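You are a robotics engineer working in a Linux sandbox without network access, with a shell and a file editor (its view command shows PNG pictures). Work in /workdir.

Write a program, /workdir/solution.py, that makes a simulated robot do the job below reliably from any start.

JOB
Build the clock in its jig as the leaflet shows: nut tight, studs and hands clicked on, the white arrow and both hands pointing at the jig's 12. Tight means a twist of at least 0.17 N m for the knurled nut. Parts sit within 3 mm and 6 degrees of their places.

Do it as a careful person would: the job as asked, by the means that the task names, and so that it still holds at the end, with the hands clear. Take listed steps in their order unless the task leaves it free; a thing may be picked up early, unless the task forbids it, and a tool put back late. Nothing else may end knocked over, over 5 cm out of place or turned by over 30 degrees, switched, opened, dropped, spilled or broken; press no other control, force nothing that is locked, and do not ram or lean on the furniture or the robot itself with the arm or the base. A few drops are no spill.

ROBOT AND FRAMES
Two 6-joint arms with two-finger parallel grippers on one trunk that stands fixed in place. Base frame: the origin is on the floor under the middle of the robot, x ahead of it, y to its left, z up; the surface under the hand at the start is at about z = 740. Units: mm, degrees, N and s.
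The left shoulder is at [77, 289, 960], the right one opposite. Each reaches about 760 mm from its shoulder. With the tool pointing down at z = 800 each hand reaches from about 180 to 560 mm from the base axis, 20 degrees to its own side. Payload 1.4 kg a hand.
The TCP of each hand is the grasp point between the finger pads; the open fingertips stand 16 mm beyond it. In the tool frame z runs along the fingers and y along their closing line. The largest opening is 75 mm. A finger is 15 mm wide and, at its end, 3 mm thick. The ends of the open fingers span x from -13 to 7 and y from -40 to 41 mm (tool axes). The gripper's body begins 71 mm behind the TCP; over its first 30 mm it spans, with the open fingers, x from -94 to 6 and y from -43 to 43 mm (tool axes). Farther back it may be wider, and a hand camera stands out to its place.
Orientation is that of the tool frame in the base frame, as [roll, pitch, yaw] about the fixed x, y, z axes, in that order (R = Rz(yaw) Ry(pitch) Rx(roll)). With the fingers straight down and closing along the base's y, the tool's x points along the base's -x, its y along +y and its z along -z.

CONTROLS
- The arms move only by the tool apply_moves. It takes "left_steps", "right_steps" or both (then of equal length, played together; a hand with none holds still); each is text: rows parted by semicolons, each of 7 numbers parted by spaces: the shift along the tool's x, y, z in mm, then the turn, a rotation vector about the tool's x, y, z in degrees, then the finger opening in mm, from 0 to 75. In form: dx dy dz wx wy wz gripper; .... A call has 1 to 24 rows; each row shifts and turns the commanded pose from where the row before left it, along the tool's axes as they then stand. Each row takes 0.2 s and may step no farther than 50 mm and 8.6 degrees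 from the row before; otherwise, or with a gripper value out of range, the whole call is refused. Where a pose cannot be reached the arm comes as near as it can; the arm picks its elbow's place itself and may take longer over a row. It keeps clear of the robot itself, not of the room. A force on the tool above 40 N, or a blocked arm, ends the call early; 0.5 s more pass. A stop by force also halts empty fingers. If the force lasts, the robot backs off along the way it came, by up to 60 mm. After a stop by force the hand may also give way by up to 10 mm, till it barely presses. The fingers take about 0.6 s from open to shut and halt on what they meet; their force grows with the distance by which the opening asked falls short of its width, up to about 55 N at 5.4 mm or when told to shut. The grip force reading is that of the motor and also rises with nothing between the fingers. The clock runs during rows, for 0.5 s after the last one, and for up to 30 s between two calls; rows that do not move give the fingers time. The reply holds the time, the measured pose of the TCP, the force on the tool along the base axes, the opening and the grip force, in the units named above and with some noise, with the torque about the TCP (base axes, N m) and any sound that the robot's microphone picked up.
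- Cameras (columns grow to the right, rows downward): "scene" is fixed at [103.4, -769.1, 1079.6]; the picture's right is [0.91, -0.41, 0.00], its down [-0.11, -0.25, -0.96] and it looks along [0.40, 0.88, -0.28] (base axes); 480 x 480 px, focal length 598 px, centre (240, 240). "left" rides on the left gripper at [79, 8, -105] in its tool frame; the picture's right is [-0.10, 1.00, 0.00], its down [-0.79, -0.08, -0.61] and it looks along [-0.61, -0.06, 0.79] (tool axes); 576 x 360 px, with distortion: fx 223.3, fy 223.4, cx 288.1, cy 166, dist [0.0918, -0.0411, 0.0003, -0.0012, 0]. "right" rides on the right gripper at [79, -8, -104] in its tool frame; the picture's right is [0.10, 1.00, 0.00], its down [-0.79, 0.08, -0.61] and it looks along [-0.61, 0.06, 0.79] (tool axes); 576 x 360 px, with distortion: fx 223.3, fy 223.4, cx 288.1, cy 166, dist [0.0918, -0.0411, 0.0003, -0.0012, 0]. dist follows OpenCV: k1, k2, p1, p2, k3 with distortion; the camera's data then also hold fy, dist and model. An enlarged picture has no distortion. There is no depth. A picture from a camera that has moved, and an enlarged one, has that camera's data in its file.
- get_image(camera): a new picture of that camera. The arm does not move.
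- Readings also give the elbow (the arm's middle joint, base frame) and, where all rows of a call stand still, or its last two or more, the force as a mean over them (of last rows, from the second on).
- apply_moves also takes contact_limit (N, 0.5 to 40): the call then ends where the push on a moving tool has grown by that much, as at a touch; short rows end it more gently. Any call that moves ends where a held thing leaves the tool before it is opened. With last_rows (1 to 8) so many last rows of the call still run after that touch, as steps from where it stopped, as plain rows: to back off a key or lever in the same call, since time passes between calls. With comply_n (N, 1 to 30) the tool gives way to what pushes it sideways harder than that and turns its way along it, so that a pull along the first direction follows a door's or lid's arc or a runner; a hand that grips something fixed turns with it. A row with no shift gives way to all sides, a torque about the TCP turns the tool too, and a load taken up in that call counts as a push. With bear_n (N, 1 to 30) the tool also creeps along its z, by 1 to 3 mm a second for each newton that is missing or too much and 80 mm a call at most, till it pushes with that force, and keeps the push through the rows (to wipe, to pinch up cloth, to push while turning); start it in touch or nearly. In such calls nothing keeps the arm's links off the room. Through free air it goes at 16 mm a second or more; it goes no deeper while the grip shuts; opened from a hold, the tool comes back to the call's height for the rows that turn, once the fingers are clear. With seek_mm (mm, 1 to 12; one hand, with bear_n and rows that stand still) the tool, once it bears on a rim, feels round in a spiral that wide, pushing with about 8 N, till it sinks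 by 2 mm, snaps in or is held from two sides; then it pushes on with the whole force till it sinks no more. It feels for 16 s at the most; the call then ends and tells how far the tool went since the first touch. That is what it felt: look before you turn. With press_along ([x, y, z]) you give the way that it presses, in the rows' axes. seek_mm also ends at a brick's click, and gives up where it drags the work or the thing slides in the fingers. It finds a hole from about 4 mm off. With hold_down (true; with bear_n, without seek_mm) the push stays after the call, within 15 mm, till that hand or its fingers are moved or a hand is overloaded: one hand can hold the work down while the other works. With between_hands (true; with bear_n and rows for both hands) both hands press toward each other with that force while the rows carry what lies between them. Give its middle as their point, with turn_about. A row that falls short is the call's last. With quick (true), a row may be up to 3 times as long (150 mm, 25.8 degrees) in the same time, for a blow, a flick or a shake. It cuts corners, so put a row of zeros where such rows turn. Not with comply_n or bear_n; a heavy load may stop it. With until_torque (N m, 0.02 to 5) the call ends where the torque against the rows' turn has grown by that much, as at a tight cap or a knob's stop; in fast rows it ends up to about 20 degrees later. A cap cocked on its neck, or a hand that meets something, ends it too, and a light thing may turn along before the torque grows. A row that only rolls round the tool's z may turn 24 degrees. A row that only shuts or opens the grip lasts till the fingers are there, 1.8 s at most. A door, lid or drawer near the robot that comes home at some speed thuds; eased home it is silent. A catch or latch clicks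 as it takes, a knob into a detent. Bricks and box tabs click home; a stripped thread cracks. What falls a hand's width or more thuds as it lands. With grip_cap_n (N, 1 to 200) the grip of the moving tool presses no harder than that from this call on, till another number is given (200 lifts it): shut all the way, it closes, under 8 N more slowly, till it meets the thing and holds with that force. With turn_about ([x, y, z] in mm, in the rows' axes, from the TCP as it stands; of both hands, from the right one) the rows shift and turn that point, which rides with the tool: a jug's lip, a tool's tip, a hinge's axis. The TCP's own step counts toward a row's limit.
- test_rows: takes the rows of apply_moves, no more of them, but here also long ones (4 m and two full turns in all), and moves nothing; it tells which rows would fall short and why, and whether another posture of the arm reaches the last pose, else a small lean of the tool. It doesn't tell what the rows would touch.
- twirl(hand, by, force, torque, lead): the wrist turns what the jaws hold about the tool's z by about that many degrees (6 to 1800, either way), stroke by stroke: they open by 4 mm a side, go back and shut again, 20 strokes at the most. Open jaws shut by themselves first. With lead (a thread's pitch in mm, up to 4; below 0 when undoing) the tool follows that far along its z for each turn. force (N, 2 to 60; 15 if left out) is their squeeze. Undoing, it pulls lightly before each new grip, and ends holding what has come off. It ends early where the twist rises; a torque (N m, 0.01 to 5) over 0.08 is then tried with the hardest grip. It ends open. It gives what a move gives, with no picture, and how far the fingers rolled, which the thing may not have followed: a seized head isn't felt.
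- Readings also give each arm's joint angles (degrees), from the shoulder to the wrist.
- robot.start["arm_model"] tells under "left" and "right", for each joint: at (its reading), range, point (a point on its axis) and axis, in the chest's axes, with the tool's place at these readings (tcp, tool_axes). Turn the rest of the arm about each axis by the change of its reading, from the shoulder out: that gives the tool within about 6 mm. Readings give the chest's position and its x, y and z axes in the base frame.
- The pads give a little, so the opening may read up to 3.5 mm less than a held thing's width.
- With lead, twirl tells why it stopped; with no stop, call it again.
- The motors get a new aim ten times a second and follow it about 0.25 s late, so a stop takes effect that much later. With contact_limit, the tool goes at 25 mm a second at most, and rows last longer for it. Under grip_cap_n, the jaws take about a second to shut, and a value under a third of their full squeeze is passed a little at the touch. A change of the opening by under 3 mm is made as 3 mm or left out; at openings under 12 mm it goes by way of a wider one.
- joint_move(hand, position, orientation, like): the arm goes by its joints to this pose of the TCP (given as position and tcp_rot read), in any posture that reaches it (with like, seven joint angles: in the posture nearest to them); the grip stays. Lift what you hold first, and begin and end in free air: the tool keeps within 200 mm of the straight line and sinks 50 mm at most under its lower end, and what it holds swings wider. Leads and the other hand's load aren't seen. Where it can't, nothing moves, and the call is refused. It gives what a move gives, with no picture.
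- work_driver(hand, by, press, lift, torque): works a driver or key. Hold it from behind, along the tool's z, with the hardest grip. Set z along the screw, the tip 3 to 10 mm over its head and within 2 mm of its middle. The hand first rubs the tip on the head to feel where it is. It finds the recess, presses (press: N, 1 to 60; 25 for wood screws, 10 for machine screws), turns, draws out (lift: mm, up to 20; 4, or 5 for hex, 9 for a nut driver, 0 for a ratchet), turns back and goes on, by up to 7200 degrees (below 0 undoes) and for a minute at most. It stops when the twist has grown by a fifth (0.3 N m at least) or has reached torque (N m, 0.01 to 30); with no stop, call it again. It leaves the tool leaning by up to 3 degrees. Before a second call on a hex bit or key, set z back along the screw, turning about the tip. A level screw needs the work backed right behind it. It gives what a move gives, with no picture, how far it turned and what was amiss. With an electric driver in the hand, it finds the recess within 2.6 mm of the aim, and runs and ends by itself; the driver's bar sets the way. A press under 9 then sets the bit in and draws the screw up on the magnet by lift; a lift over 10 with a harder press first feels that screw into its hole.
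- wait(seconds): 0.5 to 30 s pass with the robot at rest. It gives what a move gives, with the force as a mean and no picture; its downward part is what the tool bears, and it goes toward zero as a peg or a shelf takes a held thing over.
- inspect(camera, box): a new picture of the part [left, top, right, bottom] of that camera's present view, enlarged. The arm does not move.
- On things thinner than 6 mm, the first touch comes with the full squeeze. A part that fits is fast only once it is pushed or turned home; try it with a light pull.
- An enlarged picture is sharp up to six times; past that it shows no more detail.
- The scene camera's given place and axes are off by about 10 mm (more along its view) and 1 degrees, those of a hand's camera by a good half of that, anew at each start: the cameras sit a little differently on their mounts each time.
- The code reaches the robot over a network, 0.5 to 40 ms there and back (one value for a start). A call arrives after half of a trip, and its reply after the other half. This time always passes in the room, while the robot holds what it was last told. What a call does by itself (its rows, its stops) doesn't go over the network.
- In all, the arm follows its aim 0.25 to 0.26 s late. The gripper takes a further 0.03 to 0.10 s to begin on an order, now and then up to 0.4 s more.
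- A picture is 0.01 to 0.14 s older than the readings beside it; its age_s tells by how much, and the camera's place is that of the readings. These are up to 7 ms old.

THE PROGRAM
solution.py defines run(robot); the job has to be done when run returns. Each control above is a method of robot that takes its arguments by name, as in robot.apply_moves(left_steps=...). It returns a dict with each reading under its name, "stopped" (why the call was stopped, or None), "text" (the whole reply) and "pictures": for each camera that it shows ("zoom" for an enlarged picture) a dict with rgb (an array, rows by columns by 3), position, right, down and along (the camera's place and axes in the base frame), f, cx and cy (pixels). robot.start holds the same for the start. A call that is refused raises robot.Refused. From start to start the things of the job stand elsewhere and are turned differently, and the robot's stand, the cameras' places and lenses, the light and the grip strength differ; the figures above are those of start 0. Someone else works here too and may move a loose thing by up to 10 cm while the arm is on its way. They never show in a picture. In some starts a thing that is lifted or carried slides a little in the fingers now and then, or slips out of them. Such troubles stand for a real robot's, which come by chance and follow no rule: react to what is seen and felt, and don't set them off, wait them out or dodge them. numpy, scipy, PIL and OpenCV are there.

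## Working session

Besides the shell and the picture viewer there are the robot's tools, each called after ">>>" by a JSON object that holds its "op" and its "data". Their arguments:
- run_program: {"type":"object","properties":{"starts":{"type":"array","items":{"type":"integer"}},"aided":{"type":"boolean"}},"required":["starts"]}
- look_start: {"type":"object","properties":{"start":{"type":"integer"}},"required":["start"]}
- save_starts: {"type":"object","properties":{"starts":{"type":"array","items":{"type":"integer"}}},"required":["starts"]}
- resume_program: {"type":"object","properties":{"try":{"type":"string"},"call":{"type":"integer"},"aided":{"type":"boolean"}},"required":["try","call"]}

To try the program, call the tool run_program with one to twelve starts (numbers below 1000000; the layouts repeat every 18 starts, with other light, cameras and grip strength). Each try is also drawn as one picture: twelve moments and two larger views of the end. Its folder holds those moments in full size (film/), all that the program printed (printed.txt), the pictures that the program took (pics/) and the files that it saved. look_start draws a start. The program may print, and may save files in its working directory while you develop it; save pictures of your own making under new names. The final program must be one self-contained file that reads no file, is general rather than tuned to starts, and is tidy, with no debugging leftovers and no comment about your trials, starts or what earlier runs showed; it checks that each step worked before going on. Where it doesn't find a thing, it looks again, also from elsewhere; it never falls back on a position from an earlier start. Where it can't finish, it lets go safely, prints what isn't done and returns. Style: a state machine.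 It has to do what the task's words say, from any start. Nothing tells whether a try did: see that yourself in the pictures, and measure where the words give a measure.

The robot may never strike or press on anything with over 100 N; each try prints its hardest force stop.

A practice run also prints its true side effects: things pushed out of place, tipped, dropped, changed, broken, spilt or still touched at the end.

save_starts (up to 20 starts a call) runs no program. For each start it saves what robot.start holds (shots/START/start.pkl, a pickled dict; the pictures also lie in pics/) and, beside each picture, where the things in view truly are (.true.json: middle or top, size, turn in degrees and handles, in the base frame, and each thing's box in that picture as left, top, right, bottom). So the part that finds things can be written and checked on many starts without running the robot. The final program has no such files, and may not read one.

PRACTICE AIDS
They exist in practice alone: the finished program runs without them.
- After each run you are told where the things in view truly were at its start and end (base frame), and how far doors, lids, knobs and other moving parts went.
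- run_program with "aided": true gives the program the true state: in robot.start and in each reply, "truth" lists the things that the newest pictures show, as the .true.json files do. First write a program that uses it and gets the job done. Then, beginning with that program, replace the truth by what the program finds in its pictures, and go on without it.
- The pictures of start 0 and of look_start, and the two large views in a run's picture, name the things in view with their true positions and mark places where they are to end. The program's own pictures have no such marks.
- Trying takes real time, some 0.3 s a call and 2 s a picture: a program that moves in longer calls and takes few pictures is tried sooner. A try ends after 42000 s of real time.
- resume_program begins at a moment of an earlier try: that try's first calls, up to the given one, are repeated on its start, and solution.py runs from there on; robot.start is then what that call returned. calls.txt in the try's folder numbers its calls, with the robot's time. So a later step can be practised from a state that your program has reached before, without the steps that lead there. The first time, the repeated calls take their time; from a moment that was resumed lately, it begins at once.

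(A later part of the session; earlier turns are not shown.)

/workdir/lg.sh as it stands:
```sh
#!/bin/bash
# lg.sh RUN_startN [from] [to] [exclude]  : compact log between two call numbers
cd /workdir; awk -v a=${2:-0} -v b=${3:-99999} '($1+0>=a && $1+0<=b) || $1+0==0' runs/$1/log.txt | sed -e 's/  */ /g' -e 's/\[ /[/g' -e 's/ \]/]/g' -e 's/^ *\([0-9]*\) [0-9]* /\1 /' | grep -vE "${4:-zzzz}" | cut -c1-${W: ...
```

```bash
cd /workdir && cat src/face.py
```

```text
# ---------------------------------------------------------------- the face

def rim_grasp(side, skew):
    """The tool's pose against the face when it holds the rim that far askew, with the camera to this side."""
    return shift(-84, 0, FACE_TOP / 2) @ rz(skew) @ ry(90) @ rz(90 * side)


def view_face(cell, arm):
    """Looks at the face from above till its arrow shows; returns its pose as seen."""
    face, shape = cell.face, cell.face.figure()
    for turn, tilt in ((0, -10), (45, 0), (-45, 0), (80, 10), (-80, 10)):
        cell.face_toward(arm, at(face.pose), 340, turn, tilt)
        view = cell.look(arm, FACE, face.pose, 50, face)
        match = locate(view, shape, [face.pose @ rz(wrap(yaw, 30)) for yaw in range(0, 30, 3)], 110, [10, 10, 5, 3, 3, 3])
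        view = cell.look(arm, FACE, match.pose, -25, face)
        pose, contrast = view.facing(fit(view, shape, match.pose, [5, 5, 5, 3, 3, 3]).pose, ARROW, 30, 0.75)
        match = best_of([fit(view, shape, match.pose if face.studs() else pose, [5, 5, 5, 3, 3, 3])])
        if match.score > 0.5 and (contrast > 12 or face.studs()):
            face.move(level(match.pose, face.pose[2, 3]))
            return match.pose
    raise Trouble('the arrow of the face is not to be seen')


class FaceCarrier:
    """Carries the face by its rim in the left hand, while the right camera guides it onto the shaft."""

    def __init__(self, cell, movement):
        self.cell, self.arm, self.movement = cell, cell.left, movement
        self.held = self.way_in = self.way_out = None

    def best_hold(self, centre, grasp, back, pitches, gap, lift):
        """The best heading and pitch at which the hand can hold the face there, come, go and lift."""
        cell, arm, found = self.cell, self.arm, []
        for heading, (rank, pitch) in itertools.product(range(-140, 141, 4), enumerate(pitches)):
            frame = shift(*centre) @ rz(heading)
            on_stand = centre[2] < TABLE + STAND_TOP + 10
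            pose = frame @ (shift(-84) @ ry(pitch) @ shift(84) if on_stand else ry(pitch)) @ grasp
            poses = np.array([pose, pose @ back, raised(pose, lift), raised(pose @ back, 70)])
            space = room(arm.solve_roughly(poses)).min()
            if space > 2 and (on_stand or heading < 25):
                found.append((min(space, 16) - 1.5 * rank - abs(heading + 40) / 40, poses))
        for merit, poses in sorted(found, key=lambda entry: -entry[0]):
            if all(cell.free(arm, pose, gap, 3, [cell.face]) for pose in poses):
                return merit, poses[0]
        return -np.inf, SAME

    def plan(self):
        """Chooses the grasp, a straight one if there is any; returns its poses at the stand and at the jig."""
        face, shaft = self.cell.face.pose, apply(self.movement.pose, THREAD_TOP * UP)
        for skews in ((0,), (-15, 15), (-30, 30), (-45, 45)):
            ways = []
            for side, skew in itertools.product(BOTH, skews):
                grasp, outward = rim_grasp(side, skew), -rz(-np.clip(3 * skew, -45, 45))[:3, 0]
                way_in = shift(z=-42 - abs(skew) / 5)
                way_out = inverse(grasp) @ shift(*outward * (48 + abs(skew) / 3)) @ grasp
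                first, take = self.best_hold(at(face), grasp, way_in, (14, 11, 17, 8, 20, 23, 26, 30), 26, 130)
                second, leave = self.best_hold(shaft, grasp, way_out, (6, 8, 4, 10, 12), 14, 80)
                held = inverse(grasp) @ rz(skew + yaw_of(face) - bearing(take[:, 2]))
                ways.append((first + second, held, way_in, way_out, take, leave))
            merit, self.held, self.way_in, self.way_out, take, leave = max(ways, key=lambda way: way[0])
            if merit > -np.inf:
                return take, leave
        raise Trouble('no grasp brings the face to the jig')

    def watch(self):
        """Sees with the right camera where the face truly hangs."""
        if not 4 < self.arm.gap < 8:
            raise Lost('the face is not between the fingers')
        guess = self.arm.pose() @ self.held
        view = self.cell.right.look(at(guess), 190)
        view.cover(gripper(6), self.arm.pose(), 4)
        match = locate(view, FACE, [guess @ rz(yaw) for yaw in (0, -4, 4, -8, 8, -12, 12)], 30, [5, 5, 5, 3, 3, 3])
        match = fit(view, FACE, match.pose, [5, 5, 5, 3, 3, 3], (14, 10, 7, 5, 3, 2, 2))
        if match.score < 0.42:
            raise Trouble('the right camera does not make out the face')
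        self.held = inverse(self.arm.pose()) @ match.pose

    def take(self, pose):
        cell, arm = self.cell, self.arm
        arm.opening = 26
        cell.take_to(arm, raised(pose @ self.way_in, 25))
        arm.reach(pose @ self.way_in, tries=1)
        before = cell.face.pose
        pose = cell.refit(arm, cell.face, 14) @ inverse(before) @ pose
        arm.reach(pose @ self.way_in, 3, 2, 2)
        arm.glide(pose, 6)
        arm.settle(pose, swings=5)
        arm.set_opening(0, grip_cap_n=200)
        if not 4 < arm.gap < 8:
            raise Lost('the fingers missed the face')
        arm.load = cell.face

    def carry(self, pose):
        arm = self.arm
        arm.glide(raised(arm.pose(), TABLE + 170 - arm.pose()[2, 3]), 8)
        goal = arm.solve(pose)
        arm.travel(list(np.linspace(arm.aim, goal, 3 + int(np.abs(goal - arm.aim).max() / 3))))

    def thread(self, pose, shaft):
        """Lowers the face over the shaft till it sits on the thread."""
        arm = self.arm

        def over(height):
            return shift(*apply(shaft, height * UP) - at(pose @ self.held)) @ pose

        def offset():
            self.watch()
            return apply(inverse(shaft), at(arm.pose() @ self.held))

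        arm.reach(raised(pose, 45), tries=1)
        self.watch()
        for _ in range(4):
            for _ in range(4):
                arm.reach(over(PIN_TOP + 8), 1, 3, 2)
                if np.hypot(*offset()[:2]) < 1.4:
                    break
            arm.settle(over(THREAD_TOP + 2))
            if offset()[2] < PIPE_TOP + 3:
                arm.settle(over(THREAD_TOP - 6), (0, 0, -1))
                if offset()[2] > THREAD_TOP - 2:
                    arm.stir(over(THREAD_TOP - 4), 1, 2)
                return
        raise Trouble('the face does not go onto the shaft')

    def let_go(self):
        arm = self.arm
        arm.relax()
        if arm.load:
            self.cell.face.pose, arm.load = level(arm.pose() @ self.held, TABLE + STAND_TOP), None
        arm.set_opening(14)
        arm.glide(arm.pose() @ self.way_out, 4)
        arm.glide(raised(arm.pose(), 80))

    def transfer(self):
        cell, right, movement = self.cell, self.cell.right, self.movement
        take, leave = self.plan()
        cell.face_toward(right, apply(movement.pose, 40 * UP), 400, 30, 20)
        place = inverse(cell.jig.pose) @ movement.pose
        guess = cell.refit(right, cell.jig) @ place
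        view = cell.look(right, MOVEMENT, guess, 10, movement)
        shaft = locate(view, MOVEMENT, [guess], 3, [1, 1, 0.1, 0.05, 0.05, 2]).pose
        try:
            self.take(take)
            self.carry(raised(leave, 80))
            self.thread(leave, shaft)
        except Trouble:
            if self.arm.load and self.arm.gap > 4:
                self.carry(raised(take, 130))
                self.arm.glide(raised(take, 15), 6)
            raise
        finally:
            self.let_go()


def nudge_face(cell, turn):
    """Turns the face on its shaft by drawing the side of the shut fingers along its rim."""
    arm, centre, ways = cell.left, shift(*at(cell.face.pose)), []
    angles = np.linspace(-turn / 2, turn / 2, 4 + int(abs(turn) / 3))
    for middle, heading, tilt in itertools.product(range(0, 360, 10), (90, -90), (0, 15, 30)):
        finger = pinch((104.5, 0, -4), heading, tilt)
        space = room(arm.solve_roughly(np.array([centre @ rz(middle + a) @ finger for a in angles[[0, -1]]]))).min()
        ways.append((min(space, 25) - tilt / 2 - apart(at(centre @ rz(middle) @ finger), at(arm.foot)) / 50, middle, finger))
    for _, middle, finger in sorted(ways, key=lambda way: -way[0]):
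        frames = [centre @ rz(middle + angle) for angle in angles]
        if all(cell.free(arm, frame @ shift(5) @ finger, 0, 8, [cell.face]) for frame in frames[::2] + frames[-1:]):
            break
    else:
        raise Trouble('the fingers do not get at the rim of the face')
    pushes = [-2.6 * frame[:3, 0] for frame in frames]
    arm.set_opening(0, grip_cap_n=20)
    cell.go(arm, frames[0] @ shift(10, 0, 30) @ finger)
    arm.reach(frames[0] @ shift(6) @ finger, 2, 2, 2)
    arm.settle(frames[0] @ finger, pushes[0], 4)
    path = [arm.solve(frame @ finger) + arm.bias for frame in frames]
    swing = arm.swing(path[0]) / 2
    arm.send([joints + arm.lean(joints, push) + swing * (-1) ** i for i, (joints, push) in enumerate(zip(path, pushes))])
    arm.settle(frames[-1] @ finger, pushes[-1], 4)
    arm.settle(frames[-1] @ shift(10) @ finger, swings=2)
    arm.glide(frames[-1] @ shift(10, 0, 60) @ finger)


# ---------------------------------------------------------------- the nut

SNUG, TIGHT = 0.25, 0.33    # N m; twice what is asked, as the reading holds some friction
NUT_SEAT = shift(z=FACE_TOP + 2)


class NutDriver:
    """Screws the nut down with the fingers, stroke by stroke."""

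    def __init__(self, cell, nut):
        self.cell, self.nut = cell, nut
        nut.pose = cell.face.pose @ NUT_SEAT
        self.arm, self.poses = self.best_stroke(at(nut.pose) + 4 * UP)

    def best_stroke(self, point):
        """The arm and the poses of the longest easy stroke, clockwise round the nut."""
        ways = []
        for arm, tilt in itertools.product(self.cell.arms, range(0, 46, 5)):
            headings = bearing(point - at(arm.foot)) + np.arange(120, -121, -7.5)
            poses = np.array([pinch(point, heading, tilt) for heading in headings])
            easy = room(arm.solve_roughly(poses)) > 5
            easy[easy] = [self.cell.free(arm, pose, NUTS.opening, 2, [self.nut]) for pose in poses[easy]]
            for good, run in itertools.groupby(range(len(poses)), key=lambda i: easy[i]):
                run = list(run)
                spare = max(0, len(run) - 25) // 2
                ways += [(min(len(run), 25) - abs(tilt - 10) / 5, arm, poses[run[spare:spare + 25]])] * int(good)
        if not ways:
            raise Trouble('no hand gets at the nut')
        return max(ways, key=lambda way: way[0])[1:]

    def grip(self):
        """Takes hold of the nut at the beginning of the stroke."""
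        arm = self.arm
        now = np.abs(self.poses - arm.pose())[:, :3, :3].sum(axis=(1, 2)).argmin()
        arm.send([arm.solve(pose) + arm.bias for pose in self.poses[now::-1]])
        arm.reach(self.poses[0], 2, 2.5)
        arm.set_opening(0, grip_cap_n=25)
        if abs(arm.gap - NUTS.width) > 3:
            raise Trouble('the fingers missed the nut')

    def turn(self, poses, **options):
        """Turns the nut through these poses; tells whether it went all the way."""
        arm = self.arm
        path = [arm.solve(pose) + arm.bias for pose in poses]
        try:
            arm.send([joints + arm.lean(joints, (0, 0, -2)) for joints in path], grip_cap_n=200, **options)
        except Trouble:
            return False
        return True

    def stroke(self):
        """Turns the nut on; where it resists, feels in small steps whether it is tight."""
        arm, twist = self.arm, 0
        self.grip()
        if not self.turn(self.poses[1:], until_torque=SNUG):
            arm.set_opening(NUTS.opening)
            self.grip()
            for pose in self.poses[1:7]:
                if twist > TIGHT or not self.turn([pose]):
                    break
                twist = arm.torque[2]
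            arm.relax()
        arm.set_opening(NUTS.opening)
        return twist > TIGHT

    def screw(self):
        """Goes on till the nut is tight, which it tells, or till the loose face has crept off the 12."""
        cell, arm, middle = self.cell, self.arm, self.poses[len(self.poses) // 2]
        arm.opening = NUTS.opening
        cell.go(arm, raised(middle, HOVER))
        arm.reach(middle, tries=1)
        for _ in range(round(2700 / 7.5 / len(self.poses))):
            tight = self.stroke()
            if tight or not -2 < yaw_of(inverse(cell.jig.pose) @ cell.refit(arm, cell.face, 8, (0, -3, 3))) < 3.5:
                break
        arm.relax()
        arm.glide(raised(arm.pose(), HOVER), 7)
        return tight
```

```bash
cd /workdir && cat src/plan.py; cat src/models.py
```

```text
# ---------------------------------------------------------------- grasps and routes

# Where a part can be left: on a flat top, or else in a hole or on the shaft of its base.
Rest = collections.namedtuple('Rest', 'pose base')
Grasp = collections.namedtuple('Grasp', 'arm rest pose')
HOVER = 35.0


def pinch(point, heading, tilt):
    """The tool's pose when its fingertips reach down to the point."""
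    pose = shift(*point) @ pointing(heading, tilt) @ shift(-np.interp(tilt, [-33, 0, 50], [-4, 1.5, 7]), 0, -16)
    return raised(pose, point[2] - lowest(pose, TIP))


def over(pose, height=HOVER):
    """The tool's pose that high over this one; next to the trunk it also lies farther out, along the pads."""
    out = np.array([1, 0, 0]) - pose[:3, 1] * pose[0, 1]
    return shift(*height * (UP + out * np.interp(pose[0, 3], [190, 230], [1.3, 0]))) @ pose


def cheapest_chain(source, target, cost, goals, allowed):
    """A* over the edges from node 0 to a goal; the costly test of an edge is made only when it is used."""
    to_go = np.full(max(source.max(), target.max(), *goals) + 1, np.inf)
    to_go[goals] = 0
    for _ in range(10):
        np.minimum.at(to_go, source, cost + to_go[target])
    queue, done = [(0, 0, 0, [])], set()
    while queue:
        _, spent, node, chain = heapq.heappop(queue)
        if node not in done and (not chain or allowed(chain[-1])):
            if node in goals:
                return chain
            done.add(node)
            for edge in np.flatnonzero(source == node):
                if to_go[target[edge]] < np.inf:
                    total = spent + cost[edge]
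                    heapq.heappush(queue, (total + 1.02 * to_go[target[edge]], total, target[edge], chain + [edge]))
    return []


class Planner:
    """Plans how a part gets to a seat: which arm takes it how, and where it is laid down for a new grasp."""

    TWISTS, TILTS = np.mgrid[0:360:10, -40:61:5].reshape(2, -1)
    PINCHES = np.array([pinch((0, 0, 0), *way) for way in zip(TWISTS, TILTS)])
    DODGES = [(0, 2), (2.5, 0), (-2.5, 0), (2.5, 2), (-2.5, 2)]     # along the pads and up, where room is short
    CORNERS = [(x, y * b, z, 1) for x, y, z in ((7, 35, -36), (110, 26, -98), (-95, 43, -46)) for b in BOTH]

    def __init__(self, cell):
        self.cell, self.mishaps = cell, []

    def clearings(self, part):
        """A few flat, empty places between the things on the table."""
        cell = self.cell
        corners = np.vstack([apply(thing.pose, thing.shape.corners) for thing in (cell.tray, cell.jig, cell.stand)])
        bounds = ConvexHull(corners[:, :2]).equations
        grid = np.mgrid[260:560:15, -330:480:15, 0:1].reshape(3, -1).T.astype(float)
        around = np.vstack([circle(share * (0.5 * part.shape.radius + 21), 0, corners=16) for share in (0.3, 0.65, 1)])
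        points = (grid[:, None] + around).reshape(-1, 3)
        heights = cell.support(points)
        points[:, 2] = heights + 4
        empty = (points[:, :2] @ bounds[:, :2].T + bounds[:, 2]).max(axis=1) < 0
        for thing in cell.things:
            if thing is not part and (thing is cell.leaflet or isinstance(thing, Part)):
                near = apart(points.T, at(thing.pose)) < 2 * thing.shape.radius + 15
                empty[near] &= thing.distance(points[near]) > 15
        heights, chosen = heights.reshape(len(grid), -1), []
        grid[:, 2] = heights[:, 0]
        flat = (np.ptp(heights, axis=1) < 1) & (grid[:, 2] < TABLE + BOARD_TOP + 1)
        for spot in sorted(grid[flat & empty.reshape(len(grid), -1).all(axis=1)], key=lambda s: apart(s, (370, 20))):
            if len(chosen) < 6 and all(apart(spot, other) > 75 for other in chosen):
                chosen.append(spot)
        return chosen

    def relays(self, part):
        kind, tray, rests = part.kind, self.cell.tray, []
        stances = [rz(yaw) @ shift(-kind.shape.middle[0]) for yaw in range(0, 360, 30 if kind.pointed else 360)]
        if kind in STUDS:
            others = [thing for thing in self.cell.things if isinstance(thing, Part) and thing is not part]
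            rests = [Rest(tray.pose @ hole, tray) for hole in RACK_HOLES
                     if all(apart(at(tray.pose @ hole), other.middle()) > 25 for other in others)]
            stances = [shift(z=kind.width / 2) @ rz(yaw) @ ry(90) for yaw in range(0, 360, 30)]
        return rests + [Rest(shift(*spot) @ stance, None) for spot in self.clearings(part) for stance in stances]

    def options(self, kind, arm, rest):
        """The grasps of this arm that reach the rest, as rows of twist, tilt against the part, hold and cost."""
        yaw, lean = kind.stance(rest.pose)
        poses = shift(*apply(rest.pose, [0, 0, kind.low])) @ rz(yaw) @ self.PINCHES
        joints = arm.solve_roughly(poses)
        space = np.minimum(room(joints), room(arm.solve_roughly(raised(poses, HOVER + kind.entry / 2))) + 2)
        tilts = wrap(self.TILTS + np.where(self.TWISTS == 180, -lean, lean))
        askew = (self.TWISTS % 180 > 0) & (lean % 180 > 0)
        cost = np.interp(self.TILTS, [-40, -25, -10, 10, 25, 35, 45, 60], [4.5, 2, 1.3, 1, 1.2, 1.6, 2.3, 4.8])
        cost += np.maximum(14 - space, 0) / 8 + (joints[:, 4] / 70) ** 2 + (joints[:, 5] / 250) ** 2
        cost += np.max([np.maximum(16 - TRUNK.distance(poses[:, :3] @ corner), 0) for corner in self.CORNERS], 0) / 3
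        cost += askew * (0.5 + (self.TWISTS % 90 > 0))
        if kind in HANDS:                   # a finger should neither hide the blade nor stand over it
            cost += np.interp(np.abs(wrap(self.TWISTS)), [0, 10, 50, 90, 120, 160], [0.1, 1.5, 1.5, 0.5, 0.9, 0])
        for mishap in self.mishaps:
            if apart(at(mishap), at(rest.pose)) < 35:
                cost += 1.5 * np.exp(-np.square(poses - mishap)[:, :3, :3].sum(axis=(1, 2)) / 0.3)
        if kind.low < 0:                    # slanted fingers hold a thin ring by their corners alone
            cost += np.maximum(self.TILTS - 20, 0) / 6
        if rest.base:                       # a low camera hardly sees where the hole is
            cost += np.maximum(self.TILTS - 35, 0) / 4
        holds = (36 * (arm is self.cell.right) + (askew | kind.pointed) * self.TWISTS // 10) * 72 + tilts // 5 % 72
        return np.c_[self.TWISTS, tilts, holds, cost][space > 2.5]

    def tool_pose(self, kind, rest, twist, tilt):
        yaw, lean = kind.stance(rest.pose)
        floor = lowest(rest.pose, kind.shape.corners)
        if kind.low < 0 and not rest.base:  # a ring on a narrow block is taken deeper
            floor -= 8 * (np.median(self.cell.support(at(rest.pose) + circle(16, 0))) < floor - 5)
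        over_blade = kind in HANDS and 30 < twist % 180 < 150
        low = kind.low + 1.3 * over_blade + (lean == 90) * (-1 if abs(tilt) > 40 else 0.5)
        pose = rest.pose @ pinch((0, 0, low), twist, tilt)
        if lean == 180 or (lean and (twist % 180 or abs(tilt) > 80)):
            own_tilt = wrap(tilt + (lean if twist == 180 else -lean))
            pose = pinch(apply(rest.pose, kind.middle + UP), yaw + twist, own_tilt)
        sunk = floor - lowest(pose, TIP)
        return raised(pose, sunk) if sunk > 0 or lean >= 90 or (lean and twist % 180) else pose

    def roomy(self, part, grasp):
        kind = part.kind
        stations = [(2.5, kind.opening), (HOVER, kind.opening), (2.5, kind.width), (4.5, kind.opening + 4)]
        if lowest(grasp.pose, TIP) < lowest(grasp.rest.pose, kind.body) - 1.5:
            stations.append((-2.5, kind.width - 2))     # the fingers must not pinch what the part lies on
        return all(self.cell.free(grasp.arm, over(grasp.pose, height), gap, 0.5, [part]) for height, gap in stations)

    def route(self, part, goals, cramped=False):
        """The grasps that bring the part to one of the goals: by turns one takes it and one leaves it."""
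        kind, arms = part.kind, self.cell.arms
        rests = [Rest(part.pose, None)] + goals + self.relays(part)
        tables = {(r, a): self.options(kind, arm, rest) for r, rest in enumerate(rests) for a, arm in enumerate(arms)}
        table = np.vstack([np.c_[np.tile(key, (len(rows), 1)), rows] for key, rows in tables.items()])
        (places, sides, twists, tilts, holds), costs = table[:, :5].astype(int).T, table[:, 5]
        options = np.arange(len(table))
        edges = [(places, len(rests) + holds, costs, options)]
        for slack in range(-20, 21, 5) if len(kind.leans) > 1 else (0, 10):  # at a relay it may be let go aslant
            fits = places > (len(goals) if slack else 0)
            slanted = holds - holds % 72 + (holds + slack // 5) % 72
            edges.append([row[fits] for row in (len(rests) + slanted, places, costs + (slack / 10) ** 2, options)])
        source, target, cost, option = map(np.concatenate, zip(*edges))

        @functools.lru_cache(maxsize=None)
        def grasp(i):
            rest = rests[places[i]]
            pose = self.tool_pose(kind, rest, twists[i], tilts[i])
            for along, up in self.DODGES if cramped and not places[i] else [(0, 0)]:
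                found = Grasp(arms[sides[i]], rest, shift(*along * np.cross(pose[:3, 1], UP) + up * UP) @ pose)
                if self.roomy(part, found):
                    return found
            return None

        chain = cheapest_chain(source, target, cost, list(range(1, len(goals) + 1)), lambda edge: grasp(option[edge]))
        return [grasp(option[edge]) for edge in chain] if chain or cramped else self.route(part, goals, True)


# ---------------------------------------------------------------- the things of the job
# Each shape stands on z = 0; its x axis points at its 12, where it has one.

TABLE = 740.0
BOTH = (1, -1)

BOARD_TOP, RACK_TOP = 9.0, 17.0
RACK_HOLES = [shift(x, y, RACK_TOP) for x in (-44, 0, 44) for y in (-66, -22, 22, 66)]
TRAY = Shape(
    [block(-72, 228, -161.7, 98, 0, BOARD_TOP), block(-60, 60, -84, 84, BOARD_TOP, RACK_TOP)]
    + [block(x - 20, x + 20, -128, -116, BOARD_TOP, RACK_TOP) for x in (-27, 38)]
    + [block(x - half, x + half, y - 11.5, y + 11.5, BOARD_TOP, RACK_TOP)
       for x, y, half in ((104, -77, 11), (104, -129.5, 11), (138.3, -77, 3.5), (143.6, -129.5, 3.5))],
    [apply(hole, circle(2.9, 0, corners=12)) for hole in RACK_HOLES], spacing=5)

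PLATE_TOP, NEST_TOP, POST_TOP = 22.0, 30.5, 42.0
JIG = Shape(
    [block(-110, 130, -100, 100, 0, PLATE_TOP), block(107.5, 129.5, -14, 14, PLATE_TOP, 48),
     block(-37, -29, -37, 37, PLATE_TOP, NEST_TOP)]
    + [block(29, 37, 11.5 * b, 37 * b, PLATE_TOP, NEST_TOP) for b in BOTH]
    + [block(16.5 * a, 29 * a, 29 * b, 37 * b, PLATE_TOP, NEST_TOP) for a in BOTH for b in BOTH]
    + [cylinder(9, PLATE_TOP, POST_TOP, 60 * a, 60 * b, 20) for a in BOTH for b in BOTH],
    spacing=4)

STAND_TOP, FACE_TOP = 39.0, 6.0
STAND = Shape([block(-150, 150, -130, 130, 0, BOARD_TOP)]
              + [block(-60, 60, 44 * b, 56 * b, BOARD_TOP, STAND_TOP) for b in BOTH], spacing=6)
FACE_HOLES = [rz(-30 * hour) @ shift(84, 0, FACE_TOP) for hour in range(12)]
ARROW = polygon([(55, -9), (73.5, 0), (55, 9)], FACE_TOP)
FACE = Shape(
    [cylinder(100, 0, FACE_TOP, corners=96)],
    [ARROW, circle(4.35, FACE_TOP, corners=20), circle(7, FACE_TOP, corners=24)]
    + [apply(hole, circle(r, 0, corners=12)) for hole in FACE_HOLES for r in (2.75, 4.3)], spacing=4)


@functools.lru_cache(maxsize=None)
def studded_face(*studs):
    """The face with these studs on it, each given as its radius, x and y."""
    heads = [cylinder(radius, FACE_TOP, FACE_TOP + 9.7, x, y, 16) for radius, x, y in studs]
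    return Shape(FACE.solids + heads, FACE.marks, spacing=4)


LEAFLET = Shape(
    [Solid(polygon(oblong(0, 150, -210, 210), 0), polygon(oblong(146, 150, -210, 210), 263))],
    [apply(shift(-0.5) @ ry(29), [(0, y, z) for y, z in oblong(*panel)])
     for panel in ((-101, 0, 10, 274), (101, 202, 10, 274), (-202, 202, 98, 186))], spacing=10)

CASE_TOP, THREAD_TOP, PIPE_TOP, PIN_TOP = 16.0, 39.0, 47.7, 56.0
SHAFT = [cylinder(4, CASE_TOP, THREAD_TOP), cylinder(2.75, THREAD_TOP, PIPE_TOP, corners=24),
         cylinder(1.55, PIPE_TOP, PIN_TOP, corners=16)]
SPINDLE = Shape(SHAFT, spacing=0.8)
LETTERING = polygon(oblong(-21, -13, -21, 21), CASE_TOP)
MOVEMENT = Shape([block(-27.6, 27.6, -27.6, 27.6, 0.4, CASE_TOP - 0.4), block(28, 44, -8.5, 8.5, 1, 2)] + SHAFT)


def ring(radius, bore, height, *more):
    return Shape([cylinder(radius, 0, height, corners=48), *more], [circle(bore, height, corners=32)], 0.8)


def stud(*profile):
    head = Solid(*(circle(radius, z) for radius, z in profile), smooth=True)
    return Shape([head, cylinder(2.4, 0.3 - PEG, 0, corners=20)], spacing=0.8)


def clock_hand(bore, length, waist):
    blade = [(5, -4), (0.6 * length, -waist), (length, 0), (0.6 * length, waist), (5, 4)]
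    return ring(7.5, bore, 8, prism(blade, 0, 2.5))


PEG = 5.4
GASKET, WASHER, NUT = ring(14, 4.35, 4), ring(12, 4.3, 2), ring(10.7, 4.3, 10)
QUARTER_STUD = stud((7.95, 0), (7.92, 8.9), (7.6, 9.7), (7.1, 10))
HOUR_STUD = stud((6, 0), (5.97, 9), (5.75, 9.7))
HOUR_HAND, MINUTE_HAND = clock_hand(2.95, 50, 6.5), clock_hand(1.8, 72.5, 4.5)


def squashed_gasket(gap, twist):
    """The gasket between fingers that stand that far apart along the y axis of twist."""
    squash = twist @ np.diag([1, min(1, (gap + 1.5) / 28), 1, 1]) @ inverse(twist)
    return Shape([Solid(*apply(squash, GASKET.solids[0].loops), smooth=True)], [apply(squash, GASKET.marks[0])], 0.8)


TRUNK = Shape([block(-150, 160, -440, 440, 800, 864)]
              + [cylinder(61.5, 864, 1025, 60, 300 * b, 16) for b in BOTH], spacing=100)

# A finger's sections in the tool frame: z, least x, and the inner and outer side from its pad.
FINGER = [(16, -4, 0, 2.9), (4.6, -13.7, 0, 4.9), (-11.5, -29.5, 0.9, 7.7), (-32, -58, 0.5, 16.2),
          (-46, -95, 1, 27), (-71, -95, 1, 30)]
HOUSING = [block(-94, 6, -43, 43, -101, -71), cylinder(34, -200, -101, -44, corners=12),
           block(72, 110, -26, 26, -132, -98)]
WRIST = Shape([block(-90, 30, -30, 30, 43, 105), block(-32, 32, -45, 45, -32, 43)], spacing=15)
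TIP = np.array([(7, 0, 16), (-4, 0, 16)], float)
OPEN = 75.0
FINGER_EDGE = np.array([(7, outer, z) for z, _, _, outer in FINGER[3::-1]] + [(7, 0, 16)]
                       + [(x, inner, z) for z, x, inner, _ in FINGER[:3]]) + [0, OPEN / 2, 0]
OPEN_FINGERS = Shape([], [np.vstack([FINGER_EDGE, FINGER_EDGE[-2:0:-1]]) * [1, side, 1] for side in BOTH])


@functools.lru_cache(maxsize=None)
def gripper(gap):
    solids = []
    for side in BOTH:
        loops = [polygon(oblong(x, 7, side * (gap / 2 + inner), side * (gap / 2 + outer)), z)
                 for z, x, inner, outer in FINGER]
        solids += [Solid(lower, upper) for upper, lower in zip(loops, loops[1:])]
    return Shape(solids + HOUSING, spacing=8)
```

```bash
cd /workdir && ./lg.sh 068_start54 280 420 | cut -c1-220 | head -150
```

```text
0 == checkpoint STATE SURVEY real 0 cpu 1
280 recognise movement True 0.70/0.60/1.00 [510.2 -104.7 744.5] y-31 l1.6
280 plan movement [510.2 -104.7 744.5] y-31 l0 l@[510. -105. 745.] h-52 t33 > l@[500. 140. 762.] h-20 t35 jig
280 LEG movement l2 l@[510. -105. 745.] h-52 t33 > l@[500. 140. 762.] h-20 t35 jig
281 opening 22 l [480.5 -42.7 872.5] F [1.44 -1.01 0.21] gap 21.8
284 reach l [-2. 1.8 -3.8] F [-0.4 -0.5 -1.] gap 21.8
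285 see look MOVEMENT 0.59/0.78 [509.9 -102.2 746.7] yaw -31.5 lean 1.4
286 reach l [0.2 -0.6 -1.3] F [0.1 -0.9 -0.7] gap 21.8
287 see look MOVEMENT 0.62/0.75 [508.8 -101.9 747.8] yaw -31.8 lean 1.6
288 opening 0 l [507.4 -100.2 785.8] F [1.31 -1.16 0.23] gap 6.5
292 reach l [-4. 1.3 -4.3] F [-1.2 0.2 -0.3] gap 6.5
293 see look MOVEMENT 0.63/0.75 [494.7 142.3 780.2] yaw -0.3 lean 1.2
293 held vs plan [-0.5 0.3 -3.2] [0.2 0.2 0.5]
294 see refit JIG 0.67/0.62 [500. 139.2 739.5] yaw 0.1 lean 0.2
296 reach l [1.7 0.5 1.7] F [-1. -0.6 0.4] gap 3.4
297 LOWER 9.8 l [3.5 -1.1 15.4] F [-2.5 0.6 5.1] gap 3.4
298 settle work_in [0 0 0] l [6.2 -1.4 9.] F [0.5 0. 2.4] gap 3.4
299 stir l [4.1 -0.5 -0.4] F [2.2 -0.7 0.6] gap 3.4
299 WORKED movement 0.0 l [4.1 -0.5 13.9] F [2.2 -0.7 0.6] gap 3.4
301 reach l [3.4 0. 0.7] F [0.3 -0.7 -0.7] gap 3.4
301 PRINT Trying again: the movement is not between the fingers.
303 opening 22 l [499.8 140.4 819.] F [0.8 -0.31 -0.28] gap 22.4
304 plan movement [504. 139.5 781.7] y0 l0 l@[504. 139. 782.] h-70 t11 > l@[500. 139. 762.] h-70 t10 jig
307 recognise movement True 0.75/0.71/1.00 [500.1 137.9 757.7] y0 l1.4
307 plan movement [500.1 137.9 757.7] y0 l0 l@[500. 138. 758.] h-70 t9 > l@[500. 139. 762.] h-70 t10 jig
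307 LEG movement l1 l@[500. 138. 758.] h-70 t9 > l@[500. 139. 762.] h-70 t10 jig
308 opening 22 l [486.8 151.2 880.3] F [1.5 -0.2 0.34] gap 22.1
311 reach l [-1.5 -0.3 -3.1] F [1.4 -0.3 0.2] gap 22.1
312 see look MOVEMENT 0.58/0.68 [498.9 137.5 758.6] yaw -0.0 lean 1.4
314 reach l [0.2 0.8 -0.2] F [-2.9 0. -0.6] gap 22.1
315 see look MOVEMENT 0.61/0.66 [498.8 139. 759.6] yaw 0.1 lean 1.4
316 opening 0 l [500.2 137.3 798.8] F [1.45 -0.66 1.79] gap 6.2
320 reach l [-2.9 1. -4.] F [-2.2 0. -0.1] gap 6.2
321 see look MOVEMENT 0.67/0.72 [495.7 141.8 780.5] yaw -0.2 lean 0.4
321 held vs plan [1.4 -0.6 -3.4] [-0.2 -0.4 0.3]
322 see refit JIG 0.70/0.65 [498.4 139.4 739.] yaw 0.1 lean 0.3
324 reach l [-0.3 0.6 -0.9] F [-2.4 1.7 -0.6] gap 6.2
325 LOWER 2.5 l [0.3 -0.6 8.] F [-2.5 0.8 0.9] gap 6.2
326 settle work_in [0 0 0] l [0.8 -1.3 8.4] F [1. 0.2 1.5] gap 6.2
327 stir l [0.4 -1.4 0.6] F [-2.8 0.6 2.] gap 6.2
327 WORKED movement 0.0 l [0.4 -1.4 7.7] F [-2.8 0.6 2.] gap 6.2
329 reach l [-0.5 0.5 -0.9] F [-0.5 0.1 -0.5] gap 6.2
330 see look MOVEMENT 0.68/0.68 [498.2 139.1 779.4] yaw 4.4 lean 0.5
330 held vs plan [0.7 -0.2 -2.9] [-1.2 -1.1 -3.9]
331 see refit JIG 0.72/0.66 [498.5 139.4 738.8] yaw 0.1 lean 0.3
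333 reach l [-0.4 0.5 0.2] F [0.4 -0.7 -0.3] gap 6.2
334 LOWER 2.9 l [0.3 0.7 8.4] F [-2.2 1.5 1.8] gap 6.2
335 settle work_in [0 0 0] l [2.6 0.3 8.] F [-2.8 1.3 -0.7] gap 6.2
336 stir l [-0.6 1. -6.5] F [-1.3 -1.1 1.2] gap 6.2
336 WORKED movement 1.0 l [-0.6 1. 0.9] F [-1.3 -1.1 1.2] gap 6.2
338 opening 22 l [499.4 138.7 799.2] F [-0.7 -0.07 -0.2] gap 22.4
340 see refit JIG 0.75/0.69 [497.7 140.2 740.6] yaw 0.1 lean 0.4
341 see misfit MOVEMENT 0.61/0.91 [498.9 139.2 760.9] yaw 0.3 lean 0.6
341 MISFIT movement [1.15 -0.82 -1.69 0.13 -0.36 0.12]
341 == checkpoint STATE GASKET real 452 cpu 49
341 == checkpoint install gasket real 452 cpu 49
341 plan gasket [403.1 -264.5 756.9] y0 l0 r@[403. -264. 757.] h10 t10 > r@[350. 45. 740.] h50 t10 > l@[350. 45. 740.] h-40 t10 > l@[498. 140. 778.] h-70 t10 movement
347 recognise gasket True 0.73/0.58/1.00 [403.6 -263.4 756.7] y-102 l0.1
347 plan gasket [403.6 -263.4 756.7] y-102 l0 r@[404. -263. 757.] h8 t10 > r@[350. 45. 740.] h50 t10 > l@[350. 45. 740.] h-40 t10 > l@[498. 140. 778.] h-70 t10 movement
347 LEG gasket l0 r@[404. -263. 757.] h8 t10 > r@[350. 45. 740.] h50 t10 
348 opening 40 r [386. -271.1 853.3] F [-0.53 0.13 -0.34] gap 41.1
351 reach r [-1.8 -0.1 -0.8] F [-1.3 -0.2 -0.5] gap 41.1
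352 see look ? 0.71/1.00 [404.3 -264.2 756.4] yaw -101.9 lean 0.3
353 reach r [0.2 -0.4 -1.1] F [0.4 0.5 0.4] gap 41.1
354 see look ? 0.74/0.93 [404.6 -262.9 756.1] yaw -101.9 lean 0.3
355 opening 0 r [404.3 -264.8 769.7] F [0.13 -0.11 0.2] gap 24.4
359 see look ? 0.62/0.68 [354.4 49.5 785.8] yaw -59.9 lean 0.3
359 held vs plan [-0.3 -0. -0.3] [-0.1 0.7 0.]
360 reach r [-0.3 0.1 -0.5] F [0.6 0.4 0.] gap 24.4
361 LOWER 4.4 r [1.6 0.5 2.4] F [0.3 -0.2 3.3] gap 24.4
363 opening 40 r [352.9 43.9 760.3] F [-0.19 0.09 -0.01] gap 40.6
364 plan gasket [351.8 45.3 746.5] y-60 l0 l@[352. 45. 747.] h-40 t10 > l@[498. 140. 778.] h-70 t10 movement
370 recognise gasket True 0.69/0.59/1.00 [350.8 45.3 740.1] y0 l0.1
370 plan gasket [350.8 45.3 740.1] y0 l0 l@[351. 45. 740.] h-40 t10 > l@[498. 140. 778.] h-70 t10 movement
370 LEG gasket l0 l@[351. 45. 740.] h-40 t10 > l@[498. 140. 778.] h-70 t10 movement
371 opening 40 l [309.3 49.1 875.8] F [0.19 0.13 0.02] gap 41.1
374 reach l [-0.6 1. -1.7] F [-0.2 0. 0.] gap 41.1
375 see look ? 0.60/1.00 [350.9 45.3 740.] yaw 0.2 lean 0.2
376 reach l [-0.6 0.4 0.5] F [-1.1 0.1 -0.6] gap 41.1
377 see look ? 0.57/1.00 [350.2 45.8 739.7] yaw 0.2 lean 0.1
378 LOWER 5.0 l [351.4 45.3 758.7] F [0.1 -0.2 4.7] gap 41.1
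379 opening 0 l [350.8 44.7 758.2] F [-0.61 0.58 3.61] gap 24.7
383 reach l [-1.6 0.5 -3.] F [0.9 -0.5 0.9] gap 24.4
384 see look ? 0.64/0.77 [495.3 141.7 823.9] yaw -29.9 lean 1.3
384 held vs plan [1.7 -0. 1.8] [-0.1 0.9 -0.]
385 see refit MOVEMENT 0.49/0.88 [496.8 145.6 764.5] yaw 0.3 lean 0.5
387 reach l [1.2 -0.6 0.4] F [0.1 -1. -0.1] gap 24.4
388 LOWER 3.2 l [0.8 -0.4 36.2] F [0.1 0.4 3.] gap 24.7
389 settle work_in [0 0 0] l [2.4 -0.9 8.2] F [-2.2 0.4 2.1] gap 24.7
390 >> apply_moves stopped in row 21 (left hand): the held thing left the tool; the commanded pose is now the measured one
391 PRINT Trying again: the left arm was stopped: stopped in row 21 (left hand): the held thing left the tool; the commanded pose is now the measured one.
393 opening 40 l [495.2 147.4 827.4] F [0.99 -0.28 0.06] gap 40.6
394 plan gasket [493.8 148.9 808.] y-30 l0 l@[494. 149. 808.] h29 t10 > l@[497. 146. 778.] h20 t10 movement
397 recognise gasket False 0.44/0.20/0.58 [480.2 136.5 762.5] y149 l15.0
400 recognise gasket False 0.53/0.23/0.54 [477.6 144.1 762.6] y-127 l30.0
```

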